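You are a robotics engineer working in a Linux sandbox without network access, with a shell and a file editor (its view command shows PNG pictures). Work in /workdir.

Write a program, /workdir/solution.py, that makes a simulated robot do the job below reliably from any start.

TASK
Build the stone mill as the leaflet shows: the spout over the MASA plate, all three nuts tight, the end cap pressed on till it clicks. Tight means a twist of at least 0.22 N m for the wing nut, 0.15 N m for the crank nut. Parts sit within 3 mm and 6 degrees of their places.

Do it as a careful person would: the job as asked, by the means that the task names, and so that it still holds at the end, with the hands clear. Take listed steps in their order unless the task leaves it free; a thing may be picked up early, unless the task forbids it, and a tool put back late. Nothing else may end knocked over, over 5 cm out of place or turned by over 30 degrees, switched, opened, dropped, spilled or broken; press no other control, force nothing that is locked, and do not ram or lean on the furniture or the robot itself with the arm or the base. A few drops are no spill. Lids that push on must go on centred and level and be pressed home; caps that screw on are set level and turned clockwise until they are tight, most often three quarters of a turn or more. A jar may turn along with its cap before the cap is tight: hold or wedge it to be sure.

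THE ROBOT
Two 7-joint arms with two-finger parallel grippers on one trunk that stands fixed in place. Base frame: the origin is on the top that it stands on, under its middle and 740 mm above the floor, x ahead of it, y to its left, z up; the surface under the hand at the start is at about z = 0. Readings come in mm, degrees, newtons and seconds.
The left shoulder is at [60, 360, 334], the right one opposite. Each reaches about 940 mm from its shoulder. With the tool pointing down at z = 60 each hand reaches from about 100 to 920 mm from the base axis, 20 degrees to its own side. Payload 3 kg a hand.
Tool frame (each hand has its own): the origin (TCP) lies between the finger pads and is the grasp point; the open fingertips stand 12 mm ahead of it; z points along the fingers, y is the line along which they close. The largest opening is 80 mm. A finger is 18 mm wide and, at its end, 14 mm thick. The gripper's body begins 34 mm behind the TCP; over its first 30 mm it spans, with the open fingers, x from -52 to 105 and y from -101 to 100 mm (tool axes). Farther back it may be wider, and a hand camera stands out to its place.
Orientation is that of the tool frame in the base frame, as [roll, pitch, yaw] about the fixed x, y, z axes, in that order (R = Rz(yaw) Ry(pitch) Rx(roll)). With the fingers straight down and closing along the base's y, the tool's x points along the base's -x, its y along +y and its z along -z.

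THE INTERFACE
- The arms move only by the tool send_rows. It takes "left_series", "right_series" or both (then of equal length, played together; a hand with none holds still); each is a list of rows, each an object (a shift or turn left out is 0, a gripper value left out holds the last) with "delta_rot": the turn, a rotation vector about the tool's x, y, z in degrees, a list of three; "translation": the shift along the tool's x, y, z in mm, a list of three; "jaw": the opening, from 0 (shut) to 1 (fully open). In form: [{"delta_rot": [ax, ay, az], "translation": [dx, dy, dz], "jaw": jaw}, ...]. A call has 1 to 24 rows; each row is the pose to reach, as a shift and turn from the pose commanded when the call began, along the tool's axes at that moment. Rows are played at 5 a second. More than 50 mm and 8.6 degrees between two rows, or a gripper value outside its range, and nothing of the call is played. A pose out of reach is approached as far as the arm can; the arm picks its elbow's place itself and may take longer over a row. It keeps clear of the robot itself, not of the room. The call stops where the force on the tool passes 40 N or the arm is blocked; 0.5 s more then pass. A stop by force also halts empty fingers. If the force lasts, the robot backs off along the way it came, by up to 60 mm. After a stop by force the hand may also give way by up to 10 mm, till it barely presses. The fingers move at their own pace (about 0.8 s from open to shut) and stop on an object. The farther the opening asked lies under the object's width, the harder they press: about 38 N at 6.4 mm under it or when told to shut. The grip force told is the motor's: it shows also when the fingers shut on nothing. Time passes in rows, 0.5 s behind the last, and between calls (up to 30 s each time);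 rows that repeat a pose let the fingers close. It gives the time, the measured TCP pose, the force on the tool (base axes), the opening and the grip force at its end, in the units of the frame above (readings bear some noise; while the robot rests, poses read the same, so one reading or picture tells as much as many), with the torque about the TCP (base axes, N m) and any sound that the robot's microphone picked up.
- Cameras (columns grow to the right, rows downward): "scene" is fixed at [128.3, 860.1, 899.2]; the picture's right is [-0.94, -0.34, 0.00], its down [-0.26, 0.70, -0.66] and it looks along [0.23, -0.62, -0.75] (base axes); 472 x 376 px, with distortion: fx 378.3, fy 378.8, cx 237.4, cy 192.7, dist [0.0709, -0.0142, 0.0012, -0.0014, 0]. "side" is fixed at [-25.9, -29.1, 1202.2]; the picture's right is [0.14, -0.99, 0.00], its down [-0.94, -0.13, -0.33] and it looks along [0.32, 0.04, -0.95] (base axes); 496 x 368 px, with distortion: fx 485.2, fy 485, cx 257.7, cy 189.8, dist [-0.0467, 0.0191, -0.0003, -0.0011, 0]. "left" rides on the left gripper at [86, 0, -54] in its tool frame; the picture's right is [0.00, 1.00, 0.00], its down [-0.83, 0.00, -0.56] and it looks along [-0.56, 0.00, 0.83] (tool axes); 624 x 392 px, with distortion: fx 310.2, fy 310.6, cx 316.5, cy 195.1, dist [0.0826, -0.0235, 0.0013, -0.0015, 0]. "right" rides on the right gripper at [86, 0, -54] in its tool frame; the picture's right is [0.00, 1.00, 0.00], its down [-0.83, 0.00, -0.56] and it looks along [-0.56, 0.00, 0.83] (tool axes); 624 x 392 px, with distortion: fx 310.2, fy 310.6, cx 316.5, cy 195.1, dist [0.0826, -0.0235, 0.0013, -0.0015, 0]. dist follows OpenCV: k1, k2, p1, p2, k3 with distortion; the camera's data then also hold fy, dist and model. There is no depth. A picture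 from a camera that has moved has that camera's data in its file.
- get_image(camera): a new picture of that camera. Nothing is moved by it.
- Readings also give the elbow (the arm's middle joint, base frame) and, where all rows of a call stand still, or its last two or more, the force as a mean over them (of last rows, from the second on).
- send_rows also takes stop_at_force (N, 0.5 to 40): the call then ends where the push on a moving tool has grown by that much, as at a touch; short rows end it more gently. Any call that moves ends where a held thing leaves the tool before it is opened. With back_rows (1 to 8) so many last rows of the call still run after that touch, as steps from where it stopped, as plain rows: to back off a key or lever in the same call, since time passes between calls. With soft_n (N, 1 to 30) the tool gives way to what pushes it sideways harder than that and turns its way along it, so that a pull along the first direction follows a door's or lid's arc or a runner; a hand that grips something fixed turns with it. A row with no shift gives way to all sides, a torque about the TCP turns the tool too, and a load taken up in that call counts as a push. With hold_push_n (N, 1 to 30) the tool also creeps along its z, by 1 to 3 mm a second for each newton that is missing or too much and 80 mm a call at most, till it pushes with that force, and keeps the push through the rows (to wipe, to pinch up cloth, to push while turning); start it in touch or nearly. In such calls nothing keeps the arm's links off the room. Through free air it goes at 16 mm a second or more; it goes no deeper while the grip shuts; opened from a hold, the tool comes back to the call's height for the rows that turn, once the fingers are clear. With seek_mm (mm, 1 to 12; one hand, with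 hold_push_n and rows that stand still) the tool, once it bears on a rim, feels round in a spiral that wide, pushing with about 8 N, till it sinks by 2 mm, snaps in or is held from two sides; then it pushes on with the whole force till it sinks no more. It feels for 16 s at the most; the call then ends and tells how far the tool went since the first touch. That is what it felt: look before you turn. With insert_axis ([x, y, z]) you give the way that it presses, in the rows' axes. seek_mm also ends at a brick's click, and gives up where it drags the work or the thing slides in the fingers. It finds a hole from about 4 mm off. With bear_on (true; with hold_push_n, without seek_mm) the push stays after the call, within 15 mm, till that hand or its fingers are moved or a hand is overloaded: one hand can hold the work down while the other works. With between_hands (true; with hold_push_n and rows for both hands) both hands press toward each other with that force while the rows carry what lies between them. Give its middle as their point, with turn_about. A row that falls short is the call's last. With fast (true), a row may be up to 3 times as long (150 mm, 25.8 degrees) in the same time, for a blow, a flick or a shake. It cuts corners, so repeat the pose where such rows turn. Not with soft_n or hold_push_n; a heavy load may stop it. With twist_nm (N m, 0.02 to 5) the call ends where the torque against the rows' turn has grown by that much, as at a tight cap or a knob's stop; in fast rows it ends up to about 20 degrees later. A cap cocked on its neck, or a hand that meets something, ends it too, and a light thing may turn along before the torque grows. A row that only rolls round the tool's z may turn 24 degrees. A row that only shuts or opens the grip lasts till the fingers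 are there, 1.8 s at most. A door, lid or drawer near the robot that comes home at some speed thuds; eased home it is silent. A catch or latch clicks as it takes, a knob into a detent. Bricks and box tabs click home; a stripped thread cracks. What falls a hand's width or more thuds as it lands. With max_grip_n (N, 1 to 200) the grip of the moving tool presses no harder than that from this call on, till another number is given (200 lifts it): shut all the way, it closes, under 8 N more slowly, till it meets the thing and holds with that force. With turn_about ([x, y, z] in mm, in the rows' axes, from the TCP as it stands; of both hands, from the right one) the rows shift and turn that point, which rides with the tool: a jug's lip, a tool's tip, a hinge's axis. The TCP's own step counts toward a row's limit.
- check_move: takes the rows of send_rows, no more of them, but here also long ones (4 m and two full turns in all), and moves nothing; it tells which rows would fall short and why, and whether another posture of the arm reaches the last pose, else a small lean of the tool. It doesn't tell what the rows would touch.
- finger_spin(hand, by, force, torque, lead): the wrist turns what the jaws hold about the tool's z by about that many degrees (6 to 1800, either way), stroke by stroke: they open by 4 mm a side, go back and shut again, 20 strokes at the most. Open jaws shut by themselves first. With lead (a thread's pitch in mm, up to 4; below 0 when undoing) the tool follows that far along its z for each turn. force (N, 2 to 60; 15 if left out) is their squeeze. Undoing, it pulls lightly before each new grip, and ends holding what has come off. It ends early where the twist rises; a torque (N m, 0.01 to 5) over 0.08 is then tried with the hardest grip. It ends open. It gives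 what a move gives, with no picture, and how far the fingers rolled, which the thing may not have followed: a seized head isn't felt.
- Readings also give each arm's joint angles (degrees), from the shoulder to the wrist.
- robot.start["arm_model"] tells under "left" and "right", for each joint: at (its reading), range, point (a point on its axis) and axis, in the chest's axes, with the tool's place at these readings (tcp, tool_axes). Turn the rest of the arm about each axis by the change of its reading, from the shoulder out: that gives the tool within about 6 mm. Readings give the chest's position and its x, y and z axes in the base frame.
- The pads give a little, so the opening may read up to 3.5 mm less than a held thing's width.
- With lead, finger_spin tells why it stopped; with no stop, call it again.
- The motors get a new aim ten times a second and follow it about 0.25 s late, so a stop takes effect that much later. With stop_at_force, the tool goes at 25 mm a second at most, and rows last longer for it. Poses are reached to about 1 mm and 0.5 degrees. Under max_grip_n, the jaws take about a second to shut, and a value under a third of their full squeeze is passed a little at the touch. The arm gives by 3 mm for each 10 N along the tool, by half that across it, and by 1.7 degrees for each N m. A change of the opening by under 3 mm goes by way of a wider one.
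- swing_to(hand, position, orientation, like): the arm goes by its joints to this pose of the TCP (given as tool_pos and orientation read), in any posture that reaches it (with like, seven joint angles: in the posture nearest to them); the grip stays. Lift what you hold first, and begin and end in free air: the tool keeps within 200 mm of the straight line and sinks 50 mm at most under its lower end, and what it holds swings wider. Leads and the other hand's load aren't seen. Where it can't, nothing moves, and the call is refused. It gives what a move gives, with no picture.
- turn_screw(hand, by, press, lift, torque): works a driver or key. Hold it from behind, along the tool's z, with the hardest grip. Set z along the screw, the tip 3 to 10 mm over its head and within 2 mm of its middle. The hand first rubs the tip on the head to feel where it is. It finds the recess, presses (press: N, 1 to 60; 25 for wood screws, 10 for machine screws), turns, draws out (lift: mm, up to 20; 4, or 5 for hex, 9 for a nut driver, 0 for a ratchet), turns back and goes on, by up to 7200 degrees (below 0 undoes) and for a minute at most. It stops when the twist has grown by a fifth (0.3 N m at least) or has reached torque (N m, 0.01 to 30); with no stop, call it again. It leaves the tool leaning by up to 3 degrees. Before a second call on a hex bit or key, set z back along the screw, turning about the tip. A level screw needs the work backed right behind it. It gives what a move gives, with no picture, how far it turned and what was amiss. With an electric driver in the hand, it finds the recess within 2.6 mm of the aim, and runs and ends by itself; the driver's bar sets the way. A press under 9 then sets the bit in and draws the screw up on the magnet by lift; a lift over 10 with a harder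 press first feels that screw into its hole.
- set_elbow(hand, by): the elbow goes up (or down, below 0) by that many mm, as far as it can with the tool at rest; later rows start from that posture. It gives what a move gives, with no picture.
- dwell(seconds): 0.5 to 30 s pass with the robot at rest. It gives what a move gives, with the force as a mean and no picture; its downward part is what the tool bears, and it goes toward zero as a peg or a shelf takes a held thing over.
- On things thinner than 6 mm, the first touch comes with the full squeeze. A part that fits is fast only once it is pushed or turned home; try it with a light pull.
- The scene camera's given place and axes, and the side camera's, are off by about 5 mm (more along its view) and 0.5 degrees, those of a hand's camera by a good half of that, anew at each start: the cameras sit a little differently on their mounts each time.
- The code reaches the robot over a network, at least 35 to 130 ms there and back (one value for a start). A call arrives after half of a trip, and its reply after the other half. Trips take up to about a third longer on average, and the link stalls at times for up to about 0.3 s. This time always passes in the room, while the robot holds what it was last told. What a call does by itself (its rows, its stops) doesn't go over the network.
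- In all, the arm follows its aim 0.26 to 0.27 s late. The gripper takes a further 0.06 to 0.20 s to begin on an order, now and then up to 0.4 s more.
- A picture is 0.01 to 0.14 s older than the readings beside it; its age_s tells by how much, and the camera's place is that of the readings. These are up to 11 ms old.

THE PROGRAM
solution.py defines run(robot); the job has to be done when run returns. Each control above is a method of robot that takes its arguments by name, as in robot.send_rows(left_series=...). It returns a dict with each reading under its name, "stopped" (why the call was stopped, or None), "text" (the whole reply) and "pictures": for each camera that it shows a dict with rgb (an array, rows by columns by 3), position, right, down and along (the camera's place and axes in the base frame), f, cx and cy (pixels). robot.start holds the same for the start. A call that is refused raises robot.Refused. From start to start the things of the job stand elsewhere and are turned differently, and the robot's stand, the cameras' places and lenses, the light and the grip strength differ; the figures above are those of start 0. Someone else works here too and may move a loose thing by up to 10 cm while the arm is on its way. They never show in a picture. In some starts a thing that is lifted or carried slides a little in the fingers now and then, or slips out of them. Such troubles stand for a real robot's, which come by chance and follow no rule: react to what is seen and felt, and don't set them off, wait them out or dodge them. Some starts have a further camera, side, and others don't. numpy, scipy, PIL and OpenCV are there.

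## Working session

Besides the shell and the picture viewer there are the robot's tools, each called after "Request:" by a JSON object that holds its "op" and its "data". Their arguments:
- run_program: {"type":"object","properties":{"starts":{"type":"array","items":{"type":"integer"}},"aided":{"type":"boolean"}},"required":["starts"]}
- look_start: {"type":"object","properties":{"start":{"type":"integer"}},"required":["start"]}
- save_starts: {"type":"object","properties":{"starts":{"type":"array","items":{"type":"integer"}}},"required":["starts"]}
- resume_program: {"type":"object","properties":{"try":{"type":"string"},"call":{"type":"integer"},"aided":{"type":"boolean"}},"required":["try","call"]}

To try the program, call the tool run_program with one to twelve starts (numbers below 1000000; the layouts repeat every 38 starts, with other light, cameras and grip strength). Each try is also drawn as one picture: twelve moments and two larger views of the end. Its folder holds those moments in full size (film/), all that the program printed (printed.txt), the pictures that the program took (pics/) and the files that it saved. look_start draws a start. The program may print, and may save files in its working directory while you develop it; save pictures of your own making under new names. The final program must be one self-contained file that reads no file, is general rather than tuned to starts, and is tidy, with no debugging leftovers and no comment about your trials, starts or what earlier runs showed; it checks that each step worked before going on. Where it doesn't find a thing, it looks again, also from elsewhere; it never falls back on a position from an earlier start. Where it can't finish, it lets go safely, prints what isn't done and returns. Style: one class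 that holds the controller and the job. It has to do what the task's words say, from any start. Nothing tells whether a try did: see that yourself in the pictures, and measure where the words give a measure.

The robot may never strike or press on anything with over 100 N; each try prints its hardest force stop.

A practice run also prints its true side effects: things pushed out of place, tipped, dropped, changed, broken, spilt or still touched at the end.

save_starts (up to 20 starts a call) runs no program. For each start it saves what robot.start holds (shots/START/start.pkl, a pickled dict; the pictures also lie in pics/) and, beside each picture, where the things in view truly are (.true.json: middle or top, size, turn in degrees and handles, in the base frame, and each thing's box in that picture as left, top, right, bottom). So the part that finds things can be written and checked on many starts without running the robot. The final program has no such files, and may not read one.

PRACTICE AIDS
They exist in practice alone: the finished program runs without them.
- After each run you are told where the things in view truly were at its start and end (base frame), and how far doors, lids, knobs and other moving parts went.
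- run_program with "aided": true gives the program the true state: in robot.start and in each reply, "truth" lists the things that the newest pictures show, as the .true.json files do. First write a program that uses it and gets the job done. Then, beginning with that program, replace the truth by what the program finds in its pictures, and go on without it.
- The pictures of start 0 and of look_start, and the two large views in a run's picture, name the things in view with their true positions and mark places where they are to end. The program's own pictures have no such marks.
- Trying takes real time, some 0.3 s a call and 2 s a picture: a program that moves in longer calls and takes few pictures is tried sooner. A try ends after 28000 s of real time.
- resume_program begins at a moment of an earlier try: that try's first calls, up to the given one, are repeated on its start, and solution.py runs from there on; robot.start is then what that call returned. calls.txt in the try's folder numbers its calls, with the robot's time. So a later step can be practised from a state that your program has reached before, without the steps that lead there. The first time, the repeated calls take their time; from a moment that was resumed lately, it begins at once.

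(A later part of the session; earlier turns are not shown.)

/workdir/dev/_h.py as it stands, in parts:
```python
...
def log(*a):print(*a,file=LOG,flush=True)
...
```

```bash
cd /workdir && cat > dev/lg.py <<'EOF'
import sys,re,glob
f=glob.glob(f'/workdir/runs/{sys.argv[1]}*/log.txt')[0];a=sys.argv[2] if len(sys.argv)>2 else '';b=sys.argv[3] if len(sys.argv)>3 else None
full=len(sys.argv)>4
on=not a;n=0
for l in open(f):
    if not on and a in l:on=True
    elif on and b and b in l:break
    if not on:continue
    l=l.rstrip()
    if ' swing ' in l and 'stopped' not in l:n+=1;continue
    if n:print(f'  ({n} swings)');n=0
    if ' look ' in l:l=' '.join(l.split()[:2])
    l=re.sub(r'stopped \(\w+ hand\): ','STOP ',l).replace('(the readings are from after the stop); the commanded pose is now the measured one','').replace('send_ ','').replace("'stop_at_force'",'saf')
    l=re.sub(r'\s+',' ',l).replace('[ ','[').replace(', ',' ')
    if not full:
        if l.startswith(' #') and 'look' not in l and 'STOP' not in l and 'seek' not in l and 'spin' not in l and 'finge' not in l:continue
        if ' look' in l:continue
    print(l[:330])
EOF
python3 dev/lg.py 013_start1 "CHECKPOINT survey" "PART runner" full; tail -8 runs/013_start4/log.txt | cut -c1-200; grep "INSPECT.*False" runs/013_start4/log.txt
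```

```text
CHECKPOINT survey 72
 room spindle inf 2.25
 #73 183.6 l n1 [0. 0. 0.][0. 0. 0.] -> [262.8 793.4 468.2] [179.7 -0.1 -84.8] F[-0.3 0.7 -0.2] M[0.03 0.01 0.03] o28.0 g0.0 left joints allow a turn about the tool's z of: [240.0 -90.0]
  (8 swings)
#82 look
 hover fit [0.0 -0.22 -1.27 -0.11 -0.0 0.0] 0.54
 #83 201.3 l n1 [0.1 0.7 0.8][-0. 0.1 0.1] -> [210.3 35.2 74.2] [180.0 22.0 -85.4] F[0.6 0.1 0.6] M[-0.01 0.01 0.02] o28.0 g0.0 left joints allow a turn about the tool's z of: [20.0 -350.0]
 #84 204.3 l n8 [21.5 0.1 55.2][-0.2 -0. -0.3] {saf: 6} -> [209.8 35.9 15.1] [-180.0 22.1 -84.9] F[-0.7 -0.9 0.1] M[0.0 -0.04 0.0] o28.0 g0.1 left joints allow a turn about the tool's z of: [60.0 -340.0]
 #85 205.1 l n1 [0.1 -0.4 0.2][-0. 0.1 0.1] {saf: 6} -> [209.8 36.0 15.2] [-180.0 22.1 -84.9] F[0.2 0.4 -0.1] M[0.04 -0.03 -0.02] o28.0 g0.0 left joints allow a turn about the tool's z of: [60.0 -340.0]
 #86 205.9 l n1 [0.2 -0.4 0.2][-0. 0.1 0.1] {saf: 6} -> [210.7 35.7 15.3] [179.7 21.7 -85.0] F[-0.2 0.5 0.3] M[-0.03 0.0 0.01] o28.0 g0.0 left joints allow a turn about the tool's z of: [60.0 -340.0]
 #87 206.7 l n1 [-0.1 0.5 0.4][0.2 -0.3 0. ] {saf: 6} -> [209.8 36.1 15.3] [-180.0 22.1 -85.4] F[1.0 0.3 -0.3] M[0.0 0.02 0.02] o28.0 g0.1 left joints allow a turn about the tool's z of: [60.0 -340.0]
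 #88 207.6 l n1 [0.3 -0.4 0.3][-0.2 0.1 -0.3] {saf: 6} -> [209.8 36.0 14.9] [180.0 22.1 -84.9] F[-1.3 -0.6 2.4] M[-0.01 0.01 0.03] o28.0 g0.1 left joints allow a turn about the tool's z of: [60.0 -340.0]
 #89 208.8 l n1 [0. 0. 0.][0. 0. 0.] -> [209.9 36.0 14.9] [180.0 22.1 -84.9] F[0.2 0.3 -1.1] M[-0.05 0.04 -0.01] o12.1 g23.8 left joints allow a turn about the tool's z of: [60.0 -340.0]
#90 look
 closed fit [-0.0 0.25 0.13 0.22 -0.0 -0.0] 0.26 12.1 12
 grasp [0.18 -0.29 0.04 0.07 0.09 0.31] [-0.08 0.17 -0.49 -0.22 -0.28 -0.1]
 #91 211.1 l n5 [-22.6 -0.1 -55.6][0. -0. 0.] -> [210.9 37.8 74.1] [180.0 22.1 -84.9] F[0.0 -0.3 -1.4] M[-0.04 0.01 -0.01] o12.1 g24.6 left joints allow a turn about the tool's z of: [20.0 -310.0]
  (8 swings)
 REFUSED swing_to it found no way there; nothing moved
 #100 241.6 l n21 [-113. -86.9 99.5][2.4 -12.2 16.2] -> [243.9 -381.6 56.7] [-179.9 21.8 60.3] F[-0.2 0.2 -2.7] M[0.04 -0.04 0.01] o12.1 g24.3 left joints allow a turn about the tool's z of: [120.0 0.0]
#101 look
 slid [0.79 0.12 -0.85 0.04 0.47 -0.05] 0.48 0.4
 #102 242.8 l n3 [6. -0.7 30.2][-0. -0.8 0. ] -> [243.5 -382.8 53.8] [-179.9 21.8 60.3] F[0.1 1.6 -1.0] M[0.03 0.0 -0.03] o12.1 g24.2 left hand out of reach approached as far as the arm can: row 1 (row 1: the arm would meet the robot's body; short by 7.0 mm and 0.0 degrees) left joints allow a turn about the tool's z of: [120.0 
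 #103 244.0 l n24 [9.5 -0.8 34. ][-0. -0.7 0. ] {saf: 3} -> [243.6 -382.8 53.4] [-179.9 21.8 60.3] F[-0.6 -0.4 -1.0] M[0.04 -0.03 0.01] o12.1 g23.8 left hand out of reach approached as far as the arm can: row 3 (row 3: the arm would meet the robot's body; short by 3.0 mm and 0.0 degrees) left joints allow a turn about the tool's
 #104 245.0 l n1 [0. 0. 0.][0. 0. 0.] -> [243.7 -382.8 53.5] [-180.0 21.8 60.3] F[0.4 0.2 0.1] M[-0.01 0.03 -0.01] o27.8 g0.1 left joints allow a turn about the tool's z of: [120.0 0.0]
 #105 245.8 l n5 [-22.2 0.1 -55.7][-0. 0. 0.] -> [243.4 -382.6 54.5] [-179.9 21.8 60.3] F[-0.4 -0.8 0.6] M[0.0 0.0 -0.01] o27.8 g0.0 left hand out of reach approached as far as the arm can: row 1 (row 1: the arm would meet the robot's body; short by 10.0 mm and 0.0 degrees) left joints allow a turn about the tool's z of: [120.0 
#106 look
 put down [-0.0 -1.0 3.56 -0.2 -0.0 -0.0] 0.59
 room feed worm 0.21 0.22
 room hopper 0.14 0.15
 room bush 0.59 0.25
 room first wing nut 1.32 1.35
 room second wing nut 1.25 0.93
 room crank 0.26 1.6
 room crank nut 1.0 0.9
 room end cap 0.13 0.12
CHECKPOINT room 106
PART trough
 plan trough right True 1.35 [-59.37 49.82 19.0 0.0 -0.0 50.0]
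 #107 262.1 r n1 [0. 0. 0.][0. 0. 0.] -> [262.1 -793.0 468.1] [179.9 0.2 85.1] F[-0.6 0.4 0.1] M[0.0 -0.01 0.04] o27.0 g0.1 right joints allow a turn about the tool's z of: [90.0 -240.0]
  (10 swings)
 REFUSED swing_to it found no way there; nothing moved
 #118 291.9 r n24 [-100.3 -48.7 60.4][2.9 5.8 -34.8] -> [340.6 282.2 106.9] [178.8 3.2 7.4] F[-1.6 -0.4 -0.3] M[0.05 -0.02 -0.01] o27.0 g0.1 right joints allow a turn about the tool's z of: [170.0 -110.0]
 REFUSED swing_to it found no way there; nothing moved
 #119 295.5 r n12 [-40.8 -43.4 28.8][0.8 3.2 -17.8] -> [291.8 320.8 80.0] [-179.9 -0.1 25.5] F[0.1 -0.2 0.4] M[-0.01 0.01 -0.02] o27.0 g0.1 right joints allow a turn about the tool's z of: [0.0 -100.0]
#120 look
 hover fit [0.35 4.09 0.0 -0.0 -0.0 3.24] 0.4
 #121 297.5 r n1 [2.7 2.2 0.2][-0.1 -0.1 -3.2] -> [294.9 320.2 79.6] [179.8 0.4 28.6] F[0.1 -0.7 0.1] M[-0.02 -0.01 0.0] o27.0 g0.0 right joints allow a turn about the tool's z of: [10.0 -90.0]
 #122 300.5 r n8 [0.5 0.1 59.8][0.2 0.4 -0.1] {saf: 6} -> [297.4 320.3 18.9] [-179.9 -0.1 28.6] F[-0.5 -0.2 -0.7] M[-0.01 0.01 0.01] o27.0 g0.1 right joints allow a turn about the tool's z of: [240.0 -90.0]
 #123 301.4 r n1 [-2.1 -0.8 -0.9][-0.1 -0.1 -0.1] {saf: 6} -> [294.8 319.1 18.5] [-179.9 -0.1 28.6] F[-0.2 0.0 0.1] M[0.03 -0.01 -0.02] o27.0 g0.1 right joints allow a turn about the tool's z of: [230.0 -90.0]
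 #124 302.2 r n1 [0.7 -0.6 -1.3][-0.1 -0.1 -0.1] {saf: 6} -> [294.3 320.4 20.9] [-179.9 0.0 28.6] F[-0.1 0.0 -0.2] M[0.0 -0.02 -0.02] o27.0 g0.1 right joints allow a turn about the tool's z of: [220.0 -90.0]
 #125 303.0 r n1 [0.5 0.8 1.1][-0.1 -0. -0.1] {saf: 6} -> [295.3 319.9 19.7] [179.4 0.1 28.6] F[-0.3 -0.3 1.6] M[0.02 0.02 -0.01] o27.0 g0.0 right joints allow a turn about the tool's z of: [220.0 -90.0]
 #126 303.8 r n1 [-0.1 -0.1 -0.1][0.6 0.1 -0.1] {saf: 6} -> [295.0 320.1 21.0] [-179.9 -0.1 29.1] F[0.6 0.1 -0.4] M[0.01 -0.03 0.01] o27.0 g0.0 right joints allow a turn about the tool's z of: [220.0 -90.0]
 #127 305.0 r n1 [0. 0. 0.][0. 0. 0.] -> [295.1 320.0 20.8] [-179.9 0.0 28.8] F[0.4 0.7 0.7] M[0.03 -0.09 0.05] o2.6 g23.9 right joints allow a turn about the tool's z of: [220.0 -90.0]
#128 look
 closed fit [-1.39 -1.98 -0.0 0.0 0.0 -2.21] 0.27 2.6 3
 grasp [-0.83 -0.47 1.37 -0.07 -0.09 2.39] [0.01 -0.14 -0.47 -0.48 -0.49 0.0]
 #129 307.5 r n6 [0.1 -0.1 -60. ][-0. -0. -0.] -> [295.5 320.2 78.5] [179.8 0.0 28.8] F[-0.4 0.0 -1.2] M[-0.13 -0.04 -0.01] o2.6 g24.0 right joints allow a turn about the tool's z of: [20.0 -90.0]
  (7 swings)
#137 look
 drift [-0.12 -0.11 -0.03 0.0 0.01 -0.0] [0.72]
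 slid [0.48 0.05 0.1 -0.11 -1.33 -0.06] 0.15 0.4
 #138 331.2 r n1 [-0.8 0.2 8.9][0.2 1.3 -2.3] -> [276.2 78.9 58.6] [-179.9 -1.4 -127.7] F[0.1 -0.3 -1.3] M[0.09 0.04 0.01] o2.6 g24.1 right joints allow a turn about the tool's z of: [150.0 -260.0]
 #139 332.1 r n1 [-0.5 1.2 -0.1][0. 0. 0.] -> [274.6 80.8 58.3] [-179.8 -1.3 -127.7] F[-0.4 -0.3 -0.4] M[0.06 -0.04 -0.02] o2.5 g23.8 right joints allow a turn about the tool's z of: [150.0 -260.0]
 #140 332.9 r n1 [0. -1.3 -0.3][-0.1 0.1 0. ] -> [275.5 80.3 58.9] [180.0 -1.3 -127.7] F[-1.2 -0.5 -1.0] M[0.06 0.04 -0.06] o2.5 g24.1 right joints allow a turn about the tool's z of: [150.0 -260.0]
 #141 333.7 r n1 [0.2 -0.3 0.3][0.1 0.1 0. ] -> [275.6 80.3 57.9] [-179.9 -1.3 -127.6] F[0.3 0.8 -0.7] M[0.06 0.08 0.03] o2.5 g24.2 right joints allow a turn about the tool's z of: [140.0 -260.0]
 #142 334.5 r n1 [0.2 -0.2 -0.7][0. 0.1 0.1] -> [276.1 79.9 59.1] [180.0 -1.7 -127.8] F[1.9 1.0 -1.8] M[0.09 0.07 0.16] o2.6 g24.1 right joints allow a turn about the tool's z of: [140.0 -260.0]
#143 look
 drift [-0.16 -0.04 0.03 0.01 0.01 0.0] [0.65]
 slid [-0.29 -0.11 1.48 -1.0 0.48 0.02] 0.24 0.4
 #144 335.6 r n1 [0.5 0.7 -1.1][1.2 -0.7 -0.1] -> [274.9 78.9 59.0] [-178.8 -0.7 -127.6] F[3.7 -0.5 -3.2] M[0.14 0.12 0.23] o2.6 g23.7 right joints allow a turn about the tool's z of: [140.0 -260.0]
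 #145 336.5 r n1 [-1. 0.4 -1.2][-0. 0.3 0.1] -> [274.8 81.6 61.4] [-178.9 -1.2 -128.0] F[0.5 0.8 -2.1] M[0.1 0.11 0.07] o2.6 g23.8 right joints allow a turn about the tool's z of: [140.0 -260.0]
 #146 337.3 r n1 [1. -1.3 1.3][0.1 -0.3 -0.3] -> [275.7 80.2 60.3] [-178.5 -1.0 -127.5] F[-0.3 -0.2 -2.7] M[0.09 0.1 -0.02] o2.6 g24.3 right joints allow a turn about the tool's z of: [140.0 -260.0]
 #147 338.1 r n1 [0.5 0.2 0.1][-0.3 -0. 0.2] -> [275.4 79.3 60.8] [-178.8 -0.9 -128.0] F[0.0 -0.8 -2.2] M[0.09 0.12 -0.02] o2.6 g23.5 right joints allow a turn about the tool's z of: [140.0 -260.0]
 #148 338.9 r n1 [-0.4 0.6 0.6][-0. 0. -0.3] -> [275.6 80.1 60.1] [-179.0 -0.9 -127.6] F[0.0 1.4 -2.7] M[0.1 0.11 0.0] o2.6 g24.1 right joints allow a turn about the tool's z of: [140.0 -260.0]
 #149 341.0 r n11 [-0. 0.6 21.9][0.2 0.1 0.1] {saf: 6} -> [274.8 81.6 52.1] [-178.2 -1.1 -127.6] F[-0.6 0.5 1.7] M[-0.14 -0.07 0.03] o2.6 g24.1 stopped in row 7 (right hand): the force on the tool changed by as much as was asked; the commanded pose now lies on the row's line as far along as the tool got right joints allow a turn
 left 12.78
 #150 358.6 r n4 [0. 0. 0.][0. 0. 0.] {'hold_push_n': 10 'seek_mm': 3 'insert_axis': [-0.01883424776076203 0.031444921549473204 0.9993280182302667]} -> [274.1 77.2 44.4] [179.5 0.4 -125.8] F[-1.5 2.6 5.6] M[-0.18 0.08 0.11] o2.6 g23.5 right joints allow a turn about the tool's z of: [150.0 -260.0] the right tool went since the f
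 #151 359.6 r n4 [-2.9 0.7 6.2][1.7 1.4 1.9] {saf: 6} -> [273.8 77.4 44.3] [179.8 0.1 -125.9] F[-1.0 3.8 -1.6] M[0.13 -0.11 0.09] o2.6 g24.2 stopped in row 2 (right hand): the force on the tool changed by as much as was asked; the commanded pose now lies on the row's line as far along as the tool got right joints allow a turn ab
 left 2.18
 #152 370.5 r n4 [0. 0. 0.][0. 0. 0.] {'hold_push_n': 10 'seek_mm': 3 'insert_axis': [0.0021155823762739573 -0.0034465761441528305 0.9999918226786111]} -> [276.1 80.3 43.9] [-179.8 -0.6 -128.1] F[0.7 0.1 -1.1] M[0.02 0.01 0.01] o2.5 g24.1 stopped in row 4 (right hand): it sank and bears again or is held from two sides; the comma
 #153 371.6 r n3 [0.7 0.5 5.7][1. 0.3 -0.4] {saf: 6} -> [276.1 80.3 44.0] [-179.5 -0.5 -128.1] F[0.5 -0.1 -2.1] M[0.04 0.06 -0.03] o2.5 g23.6 stopped in row 3 (right hand): the force on the tool changed by as much as was asked; the commanded pose now lies on the row's line as far along as the tool got right joints allow a turn a
 left 2.87
 #154 388.6 r n4 [0. 0. 0.][0. 0. 0.] {'hold_push_n': 10 'seek_mm': 3 'insert_axis': [-0.00835869131561722 0.008768225406667952 0.999926622559229]} -> [274.4 77.5 43.2] [-179.3 -1.1 -125.3] F[-8.9 -0.5 6.9] M[0.17 -0.03 -0.32] o2.6 g24.3 right joints allow a turn about the tool's z of: [150.0 -260.0] the right tool went since th
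 #155 389.7 r n3 [-2.6 0.9 5. ][0.4 -0.1 2.4] {saf: 6} -> [274.5 77.6 43.2] [-179.3 -1.1 -125.7] F[-3.3 1.5 1.0] M[0.01 0.13 -0.07] o2.6 g24.3 stopped in row 2 (right hand): the force on the tool changed by as much as was asked; the commanded pose now lies on the row's line as far along as the tool got right joints allow a turn 
 left 2.38
 #156 406.7 r n4 [0. 0. 0.][0. 0. 0.] {'hold_push_n': 10 'seek_mm': 3 'insert_axis': [-0.01883034600238065 0.012254719178605452 0.9997475881077599]} -> [273.2 76.5 42.7] [-179.2 1.2 -124.1] F[-11.7 5.3 4.8] M[0.18 0.02 -0.34] o2.6 g24.4 right joints allow a turn about the tool's z of: [150.0 -260.0] the right tool went since the
 seated at [1.38 1.14 19.88 1.97 -0.96 3.59]
 #157 408.1 r n1 [0. 0. 0.][0. 0. 0.] -> [272.9 76.3 42.7] [-179.3 1.2 -124.3] F[0.4 1.0 0.5] M[0.02 0.0 -0.02] o26.6 g0.1 right joints allow a turn about the tool's z of: [150.0 -260.0]
 #158 409.3 r n3 [-0.6 -0.4 -30. ][-0. -0. -0.] -> [277.3 73.8 68.8] [-178.8 0.9 -123.8] F[0.3 -0.5 0.0] M[-0.01 -0.02 0.0] o26.6 g0.1 right joints allow a turn about the tool's z of: [150.0 -260.0]
#159 look
 drift [-0.27 -0.24 -0.06 0.03 0.02 -0.0] [0.66 0.15]
 lies at [-0.2 1.23 19.36 2.08 -1.33 3.64] 0.4
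CHECKPOINT trough 159
PART bed stone
 plan bed stone left True 4.23 [0.0 35.5 28.11 -18.82 0.0 179.01]
 #160 411.2 l n1 [0. 0. 0.][0. 0. 0.] -> [262.5 793.6 468.2] [179.8 0.0 -155.9] F[-0.2 -0.3 -0.2] M[0.02 -0.01 0.01] o51.6 g0.1 left joints allow a turn about the tool's z of: [170.0 -160.0]
  (7 swings)
#168 look
 hover fit [0.25 -0.05 0.0 -0.0 -0.0 -0.8] 0.35
 #169 424.6 l n1 [-0.3 -0.6 1.1][-0.1 -0.2 0.7] -> [522.0 352.0 86.9] [180.0 -12.1 63.3] F[0.1 -0.8 -0.3] M[0.01 -0.02 0.01] o51.6 g0.0 left joints allow a turn about the tool's z of: [130.0 -270.0]
 #170 427.6 l n8 [-12.8 0.9 58.2][-0.1 -0.2 0.3] {saf: 6} -> [522.6 351.3 27.5] [180.0 -11.6 62.8] F[0.1 0.4 -0.2] M[0.01 -0.01 0.0] o51.6 g0.1 left joints allow a turn about the tool's z of: [150.0 -280.0]
 #171 428.5 l n1 [0.1 0.1 0.2][0. 0.3 -0.2] {saf: 6} -> [522.5 351.1 27.6] [180.0 -12.1 63.3] F[0.2 0.7 0.3] M[-0.01 0.0 0.03] o51.6 g0.1 left joints allow a turn about the tool's z of: [150.0 -280.0]
 #172 429.3 l n1 [0.3 0.1 0.3][-0.1 -0.2 0.3] {saf: 6} -> [522.7 350.9 27.1] [180.0 -11.8 62.9] F[-0.3 0.6 -0.1] M[0.04 0.0 -0.03] o51.6 g0.0 left joints allow a turn about the tool's z of: [150.0 -280.0]
 #173 430.1 l n1 [0.5 -0.2 -0.2][0. 0.1 -0.1] {saf: 6} -> [522.7 351.2 26.1] [180.0 -11.8 63.0] F[-0.2 0.5 0.2] M[-0.04 -0.03 -0.02] o51.6 g0.0 left joints allow a turn about the tool's z of: [150.0 -280.0]
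 #174 430.9 l n1 [0.4 -0.1 -1.2][-0. 0.1 -0. ] {saf: 6} -> [522.4 351.1 28.2] [180.0 -11.8 63.0] F[-0.1 0.2 -0.2] M[0.02 0.03 -0.01] o51.6 g0.1 left joints allow a turn about the tool's z of: [150.0 -280.0]
 #175 432.1 l n1 [0. 0. 0.][0. 0. 0.] -> [522.9 351.0 27.9] [180.0 -11.8 63.1] F[-1.6 -0.8 0.8] M[-0.07 0.03 0.08] o37.7 g24.1 left joints allow a turn about the tool's z of: [150.0 -280.0]
#176 look
 closed fit [-0.16 -0.74 0.0 -0.0 -0.0 -0.05] 0.3 37.7 38
 grasp [-0.18 0.21 0.88 0.02 0.16 0.08] [0.41 -0.52 -1.65 -0.02 -0.01 -0.2]
 #177 434.5 l n6 [12.3 0. -58.7][0. -0. 0.] -> [524.1 351.9 89.6] [-179.8 -11.8 63.0] F[0.8 -0.2 -5.4] M[0.06 0.18 -0.01] o37.7 g24.2 left joints allow a turn about the tool's z of: [130.0 -270.0]
  (6 swings)
#184 look
 drift [0.03 1.43 -0.45 0.03 -0.0 0.01] [0.69 0.4]
 slid [-0.11 -0.03 0.16 -0.08 0.09 0.04] 0.7 0.78
 #185 445.7 l n2 [-1.2 -0.9 10.4][0.1 -0.2 -0.3] -> [298.9 30.5 73.4] [-180.0 -11.8 90.4] F[-0.3 -0.4 -5.1] M[0.0 0.23 0.0] o37.7 g24.1 left joints allow a turn about the tool's z of: [220.0 -150.0]
 #186 446.5 l n1 [-0.6 -0.3 -0.5][0. -0. 0.3] -> [298.3 29.6 73.7] [-179.6 -11.8 89.7] F[0.2 0.0 -6.1] M[0.01 0.2 -0.01] o37.7 g24.3 left joints allow a turn about the tool's z of: [220.0 -150.0]
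 #187 447.3 l n1 [0.2 0.3 0. ][-0.2 -0. -0.4] -> [298.4 30.0 72.9] [179.7 -11.9 90.3] F[0.3 0.1 -5.5] M[-0.02 0.2 0.0] o37.7 g23.8 left joints allow a turn about the tool's z of: [220.0 -150.0]
 #188 448.2 l n1 [-0. 0.2 -0.9][0.4 -0.1 0.2] -> [298.6 29.3 74.9] [-179.9 -11.9 90.2] F[0.3 -0.5 -6.2] M[0.0 0.22 0.0] o37.7 g24.1 left joints allow a turn about the tool's z of: [220.0 -150.0]
 #189 449.0 l n1 [0.3 0. 1.2][-0. -0.1 0.1] -> [299.2 29.9 73.3] [-179.8 -11.2 90.1] F[0.1 0.5 -5.7] M[-0.01 0.23 -0.02] o37.7 g23.8 left joints allow a turn about the tool's z of: [220.0 -150.0]
#190 look
 drift [0.22 0.55 -0.07 0.01 -0.01 0.01] [0.81 0.24]
 slid [-0.03 0.01 -0.03 0.05 0.02 -0.04] 0.72 0.78
 #191 450.3 l n1 [-0.7 -0.2 -1. ][-0.1 0.5 0.1] -> [298.1 28.6 74.8] [179.9 -11.9 89.7] F[0.8 -0.4 -6.1] M[-0.02 0.26 0.02] o37.7 g24.1 left joints allow a turn about the tool's z of: [220.0 -150.0]
 #192 451.1 l n1 [0.3 0.9 0.7][0.2 -0.2 -0.3] -> [299.8 29.8 73.6] [-179.6 -11.9 90.1] F[-0.5 0.5 -5.9] M[0.0 0.22 -0.02] o37.7 g24.5 left joints allow a turn about the tool's z of: [220.0 -150.0]
 #193 452.0 l n1 [-0.7 -0.8 -0.7][-0.3 -0.2 0.1] -> [298.9 29.1 74.5] [-179.9 -11.4 90.2] F[0.0 0.5 -6.1] M[-0.02 0.19 0.01] o37.7 g23.5 left joints allow a turn about the tool's z of: [220.0 -150.0]
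 #194 452.8 l n1 [-0.2 0.1 0.3][-0.1 0.3 0.2] -> [298.7 29.3 74.6] [179.8 -11.7 89.7] F[0.3 -0.4 -5.2] M[-0.02 0.17 0.0] o37.7 g23.4 left joints allow a turn about the tool's z of: [220.0 -150.0]
 #195 453.6 l n1 [-0.4 0.3 0.4][0.3 -0. -0.3] -> [299.3 29.4 74.0] [-179.9 -11.7 90.2] F[-0.4 0.3 -6.0] M[0.03 0.21 0.02] o37.7 g24.5 left joints allow a turn about the tool's z of: [220.0 -150.0]
 #196 456.0 l n14 [-5.8 -0.3 25.7][-0.1 -0. 0.2] {saf: 6} -> [298.1 28.1 62.0] [-179.9 -11.7 90.2] F[-0.2 0.2 -5.5] M[0.0 0.22 0.03] o37.7 g24.0 stopped in row 9 (left hand): the force on the tool changed by as much as was asked; the commanded pose now lies on the row's line as far along as the tool got left joints allow a turn 
 left 12.36
 #197 461.6 l n4 [0. 0. 0.][0. 0. 0.] {'hold_push_n': 10 'seek_mm': 3 'insert_axis': [-0.20351488754701305 0.0002072433974203875 0.9790718296411665]} -> [297.9 31.1 50.6] [177.5 -10.6 90.4] F[-0.8 -2.1 -5.3] M[-0.04 0.22 -0.03] o37.7 g24.2 stopped in row 4 (left hand): it sank and bears again or is held from two sides; the comma
 #198 462.7 l n2 [-2.6 1. 2.6][2.5 1.1 0.4] {saf: 6} -> [298.1 31.0 50.5] [178.0 -11.1 90.2] F[0.3 -0.2 -6.3] M[-0.02 0.16 -0.02] o37.7 g24.3 stopped in row 2 (left hand): the force on the tool changed by as much as was asked; the commanded pose now lies on the row's line as far along as the tool got left joints allow a turn abo
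 left 2.17
 #199 467.6 l n4 [0. 0. 0.][0. 0. 0.] {'hold_push_n': 10 'seek_mm': 3 'insert_axis': [-0.19321535300505013 -0.03574028382332864 0.9805052062459239]} -> [299.9 30.9 50.0] [179.1 -11.0 90.0] F[-0.2 -1.6 -5.6] M[-0.03 0.21 -0.04] o37.7 g23.5 stopped in row 4 (left hand): it sank and bears again or is held from two sides; the comman
 #200 468.7 l n2 [-2.3 -1. 1.9][1. 0.7 0. ] {saf: 6} -> [298.8 30.3 49.9] [179.6 -11.3 89.9] F[0.2 -0.2 -4.4] M[-0.11 0.18 -0.04] o37.7 g24.2 stopped in row 2 (left hand): the force on the tool changed by as much as was asked; the commanded pose now lies on the row's line as far along as the tool got left joints allow a turn abo
 left 0.57
 seated at [0.07 0.99 22.07 -0.67 -0.07 89.81]
 #201 469.7 l n1 [0. 0. 0.][0. 0. 0.] -> [299.5 31.0 49.7] [179.6 -11.6 89.9] F[0.0 -0.1 -0.2] M[-0.02 -0.01 -0.03] o52.9 g0.1 left joints allow a turn about the tool's z of: [220.0 -190.0]
 #202 470.9 l n3 [7. 0.3 -33.8][-0. 0. 0.] -> [299.2 30.4 84.3] [179.6 -11.6 90.0] F[0.1 0.2 0.3] M[-0.01 -0.02 -0.01] o52.9 g0.1 left joints allow a turn about the tool's z of: [190.0 -150.0]
#203 look
 drift [0.36 0.54 0.12 0.01 0.0 0.01] [0.5 0.3 0.3]
 lies at [-0.34 1.23 23.76 -0.1 -0.21 89.91] 0.85
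CHECKPOINT bed stone 203
PART spindle
 plan spindle left True 3.08 [-9.94 0.0 143.0 0.0 -48.0 0.0]
 #204 476.8 l n1 [0. 0. 0.][0. 0. 0.] -> [299.1 30.2 84.0] [179.6 -11.6 89.9] F[-0.9 0.3 -0.2] M[-0.04 -0.01 0.03] o27.7 g0.0 left joints allow a turn about the tool's z of: [190.0 -150.0]
  (6 swings)
#211 look
 hover fit [0.0 -0.54 1.49 -0.07 0.0 -0.0] 0.49
 #212 490.6 l n1 [-0.5 -0.1 0.4][-0.1 -0.1 0.1] -> [261.7 -349.6 75.8] [-180.0 -42.1 -119.7] F[0.4 -0.4 -0.7] M[0.03 -0.02 -0.02] o27.7 g0.1 left joints allow a turn about the tool's z of: [360.0 -40.0]
 #213 493.6 l n8 [-40. -1. 45.6][-0. -0.1 -0. ] {saf: 6} -> [262.0 -351.4 15.1] [180.0 -42.2 -119.7] F[0.0 0.4 4.0] M[0.01 0.06 0.02] o27.8 g0.1 left joints allow a turn about the tool's z of: [360.0 -50.0]
 #214 494.4 l n1 [-0.4 0.1 -0.4][-0. -0.2 -0. ] {saf: 6} -> [261.6 -351.3 15.1] [-180.0 -41.7 -119.8] F[0.0 -1.0 2.8] M[-0.03 0.06 0.0] o27.3 g0.0 left joints allow a turn about the tool's z of: [360.0 -50.0]
 #215 495.2 l n1 [-0.5 -0.3 -0.5][0. 0.3 -0.1] {saf: 6} -> [261.8 -351.2 15.1] [-180.0 -42.2 -119.8] F[0.1 0.1 2.3] M[0.01 0.04 -0.01] o27.1 g0.0 left joints allow a turn about the tool's z of: [360.0 -50.0]
 #216 496.1 l n1 [-0.3 -0.2 -0.4][0. -0.2 -0.1] {saf: 6} -> [263.0 -350.9 15.2] [180.0 -41.7 -119.7] F[0.6 -0.7 1.2] M[0.02 -0.04 -0.02] o27.1 g0.1 left joints allow a turn about the tool's z of: [360.0 -50.0]
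 #217 496.9 l n1 [0.2 0.7 0.3][-0. 0.3 -0. ] {saf: 6} -> [263.5 -350.8 15.3] [179.4 -42.3 -119.4] F[-0.8 -0.1 1.4] M[-0.04 0.0 -0.02] o27.1 g0.1 left joints allow a turn about the tool's z of: [360.0 -50.0]
 #218 498.1 l n1 [0. 0. 0.][0. 0. 0.] -> [263.3 -350.4 15.2] [179.5 -42.2 -119.4] F[1.9 -0.5 2.7] M[-0.06 0.05 0.03] o11.6 g24.2 left joints allow a turn about the tool's z of: [360.0 -50.0]
#219 look
 closed fit [0.0 -0.17 0.13 0.15 0.0 0.0] 0.53 11.6 12
 grasp [0.45 0.48 0.92 0.11 -0.24 0.35] [-1.1 -0.08 1.16 0.12 0.11 0.4]
 #220 501.3 l n6 [40.3 0.3 -44.4][-0. -0. 0.] -> [262.1 -352.3 74.1] [179.4 -42.1 -119.4] F[0.2 -1.0 -2.4] M[0.04 -0.01 0.02] o11.7 g24.0 left joints allow a turn about the tool's z of: [360.0 -40.0]
  (7 swings)
#228 look
 drift [0.9 0.75 -0.06 0.02 -0.04 -0.04] [0.43 0.41 0.75]
 slid [0.41 -0.42 -0.01 -0.34 0.53 0.92] 0.42 0.81
 #229 516.4 l n1 [7.3 -0.4 6.3][0.4 -0.6 -1.4] -> [345.7 27.8 198.1] [-178.2 48.6 -3.2] F[-0.5 0.0 -3.0] M[-0.01 -0.04 0.03] o11.7 g24.1 left joints allow a turn about the tool's z of: [60.0 -280.0]
 #230 517.2 l n1 [-1.4 -0.9 -0.5][-0.3 0.4 -0. ] -> [345.1 29.4 199.8] [-178.5 48.1 -2.9] F[0.4 -0.1 -1.8] M[-0.05 -0.07 0.01] o11.7 g24.4 left joints allow a turn about the tool's z of: [60.0 -280.0]
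 #231 518.2 l n1 [0.4 0.7 0. ][0.3 -0.1 0.2] -> [345.6 28.5 199.7] [-178.2 48.5 -3.2] F[0.6 -0.4 -2.5] M[0.01 -0.08 0.01] o11.7 g24.1 left joints allow a turn about the tool's z of: [60.0 -280.0]
 #232 519.0 l n1 [-0.1 -0.2 0.4][-0.3 0.3 -0. ] -> [344.2 28.1 200.2] [-178.5 47.9 -2.9] F[-0.3 -0.7 -1.8] M[0.02 -0.06 0.0] o11.7 g24.7 left joints allow a turn about the tool's z of: [50.0 -280.0]
 #233 519.8 l n1 [1.2 -0.7 -0.3][0.3 -0.3 0.2] -> [345.9 29.2 199.6] [-178.2 48.3 -3.2] F[-0.7 0.0 -1.3] M[-0.02 -0.06 -0.01] o11.7 g24.2 left joints allow a turn about the tool's z of: [50.0 -280.0]
#234 look
 drift [0.98 0.88 -0.04 0.03 -0.03 -0.04] [0.42 0.37 0.5]
 slid [0.03 -0.07 -0.06 0.02 -0.03 0.12] 0.44 0.81
 #235 521.2 l n1 [-0.7 0.7 0.3][-0.2 0. -0.1] -> [345.7 29.2 200.1] [-178.2 48.3 -3.2] F[0.2 -0.2 -1.8] M[0.04 -0.05 0.0] o11.7 g24.1 left joints allow a turn about the tool's z of: [50.0 -280.0]
 #236 522.0 l n1 [-0.2 0.7 0.5][-0.2 0. -0.1] -> [345.1 28.6 199.4] [-178.2 48.2 -2.7] F[-0.1 0.2 -1.0] M[0.02 -0.06 -0.02] o11.7 g24.1 left joints allow a turn about the tool's z of: [50.0 -280.0]
 #237 522.8 l n1 [-0.3 -0. -0.3][0.2 -0.1 0.2] -> [345.2 28.6 199.5] [-178.2 48.2 -2.7] F[-0.3 -0.7 -1.4] M[0.01 -0.06 -0.04] o11.7 g24.2 left joints allow a turn about the tool's z of: [50.0 -280.0]
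 #238 523.6 l n1 [-0.3 -0. -0.2][0.2 -0.1 0.2] -> [343.7 28.9 199.1] [-178.9 48.3 -3.7] F[0.6 -0.2 -1.0] M[-0.01 -0.07 -0.01] o11.7 g24.5 left joints allow a turn about the tool's z of: [50.0 -280.0]
 #239 524.5 l n1 [0.4 0.2 -1.6][0.1 0. -0.5] -> [345.6 28.0 200.0] [-177.9 48.5 -3.0] F[0.3 -0.4 -1.7] M[0.0 -0.03 0.02] o11.7 g24.1 left joints allow a turn about the tool's z of: [60.0 -280.0]
 #240 527.4 l n24 [34.5 0.7 31.1][-0.3 0.2 -0. ] {saf: 6} -> [346.4 28.3 184.4] [-178.0 48.5 -3.0] F[1.0 -0.5 0.5] M[0.02 -0.01 0.01] o11.7 g24.4 stopped in row 12 (left hand): the force on the tool changed by as much as was asked; the commanded pose now lies on the row's line as far along as the tool got left joints allow a tur
 left 36.58
 #241 536.7 l n4 [0. 0. 0.][0. 0. 0.] {'hold_push_n': 10 'seek_mm': 3 'insert_axis': [0.7486085753013675 0.023189589781896634 0.6626065528735773]} -> [344.3 27.9 130.8] [-177.1 57.1 -2.6] F[0.7 0.8 -0.1] M[0.0 0.09 -0.01] o11.6 g24.0 stopped in row 4 (left hand): it sank and bears again or is held from two sides; the commanded p
 #242 538.9 l n8 [-12.2 -1.2 -8.8][-0.8 8.8 -0.1] {saf: 6} -> [344.8 27.8 145.9] [-178.4 48.8 -3.2] F[-2.2 -0.4 -0.1] M[-0.01 0.26 0.04] o11.6 g24.3 left joints allow a turn about the tool's z of: [110.0 -280.0]
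 left -1.86
 seated at [-1.67 -0.97 2.14 0.8 0.15 174.91]
 #243 539.9 l n1 [0. 0. 0.][0. 0. 0.] -> [345.9 28.5 146.0] [-178.0 48.2 -2.8] F[-0.1 -0.6 -0.1] M[0.02 0.01 0.04] o28.3 g0.1 left joints allow a turn about the tool's z of: [110.0 -280.0]
 #244 541.6 l n5 [-46.2 -1.4 -41.3][-0. -0. 0.] -> [345.0 27.0 209.2] [-178.0 48.1 -2.8] F[0.1 0.3 1.5] M[0.02 -0.02 0.0] o28.3 g0.1 left joints allow a turn about the tool's z of: [60.0 -280.0]
#245 look
 drift [0.97 0.86 0.03 0.04 -0.04 -0.04] [0.41 0.44 0.0]
 lies at [-1.78 -1.09 1.8 0.68 -0.19 175.37] 0.18
CHECKPOINT spindle 245
  File "solution.py", line 1660, in make_room
    if norm(apply(part.pose, part.shape.middle)[:2] - self.base[:2, 3]) < 300 and part.sort != "trough":
            ~~~~~^^^^^^^^^^^^^^^^^^^^^^^^^^^^^^
  File "solution.py", line 42, in apply
    return np.asarray(points, float) @ pose[:3, :3].T + pose[:3, 3]
                                       ~~~~^^^^^^^^
TypeError: 'NoneType' object is not subscriptable
```

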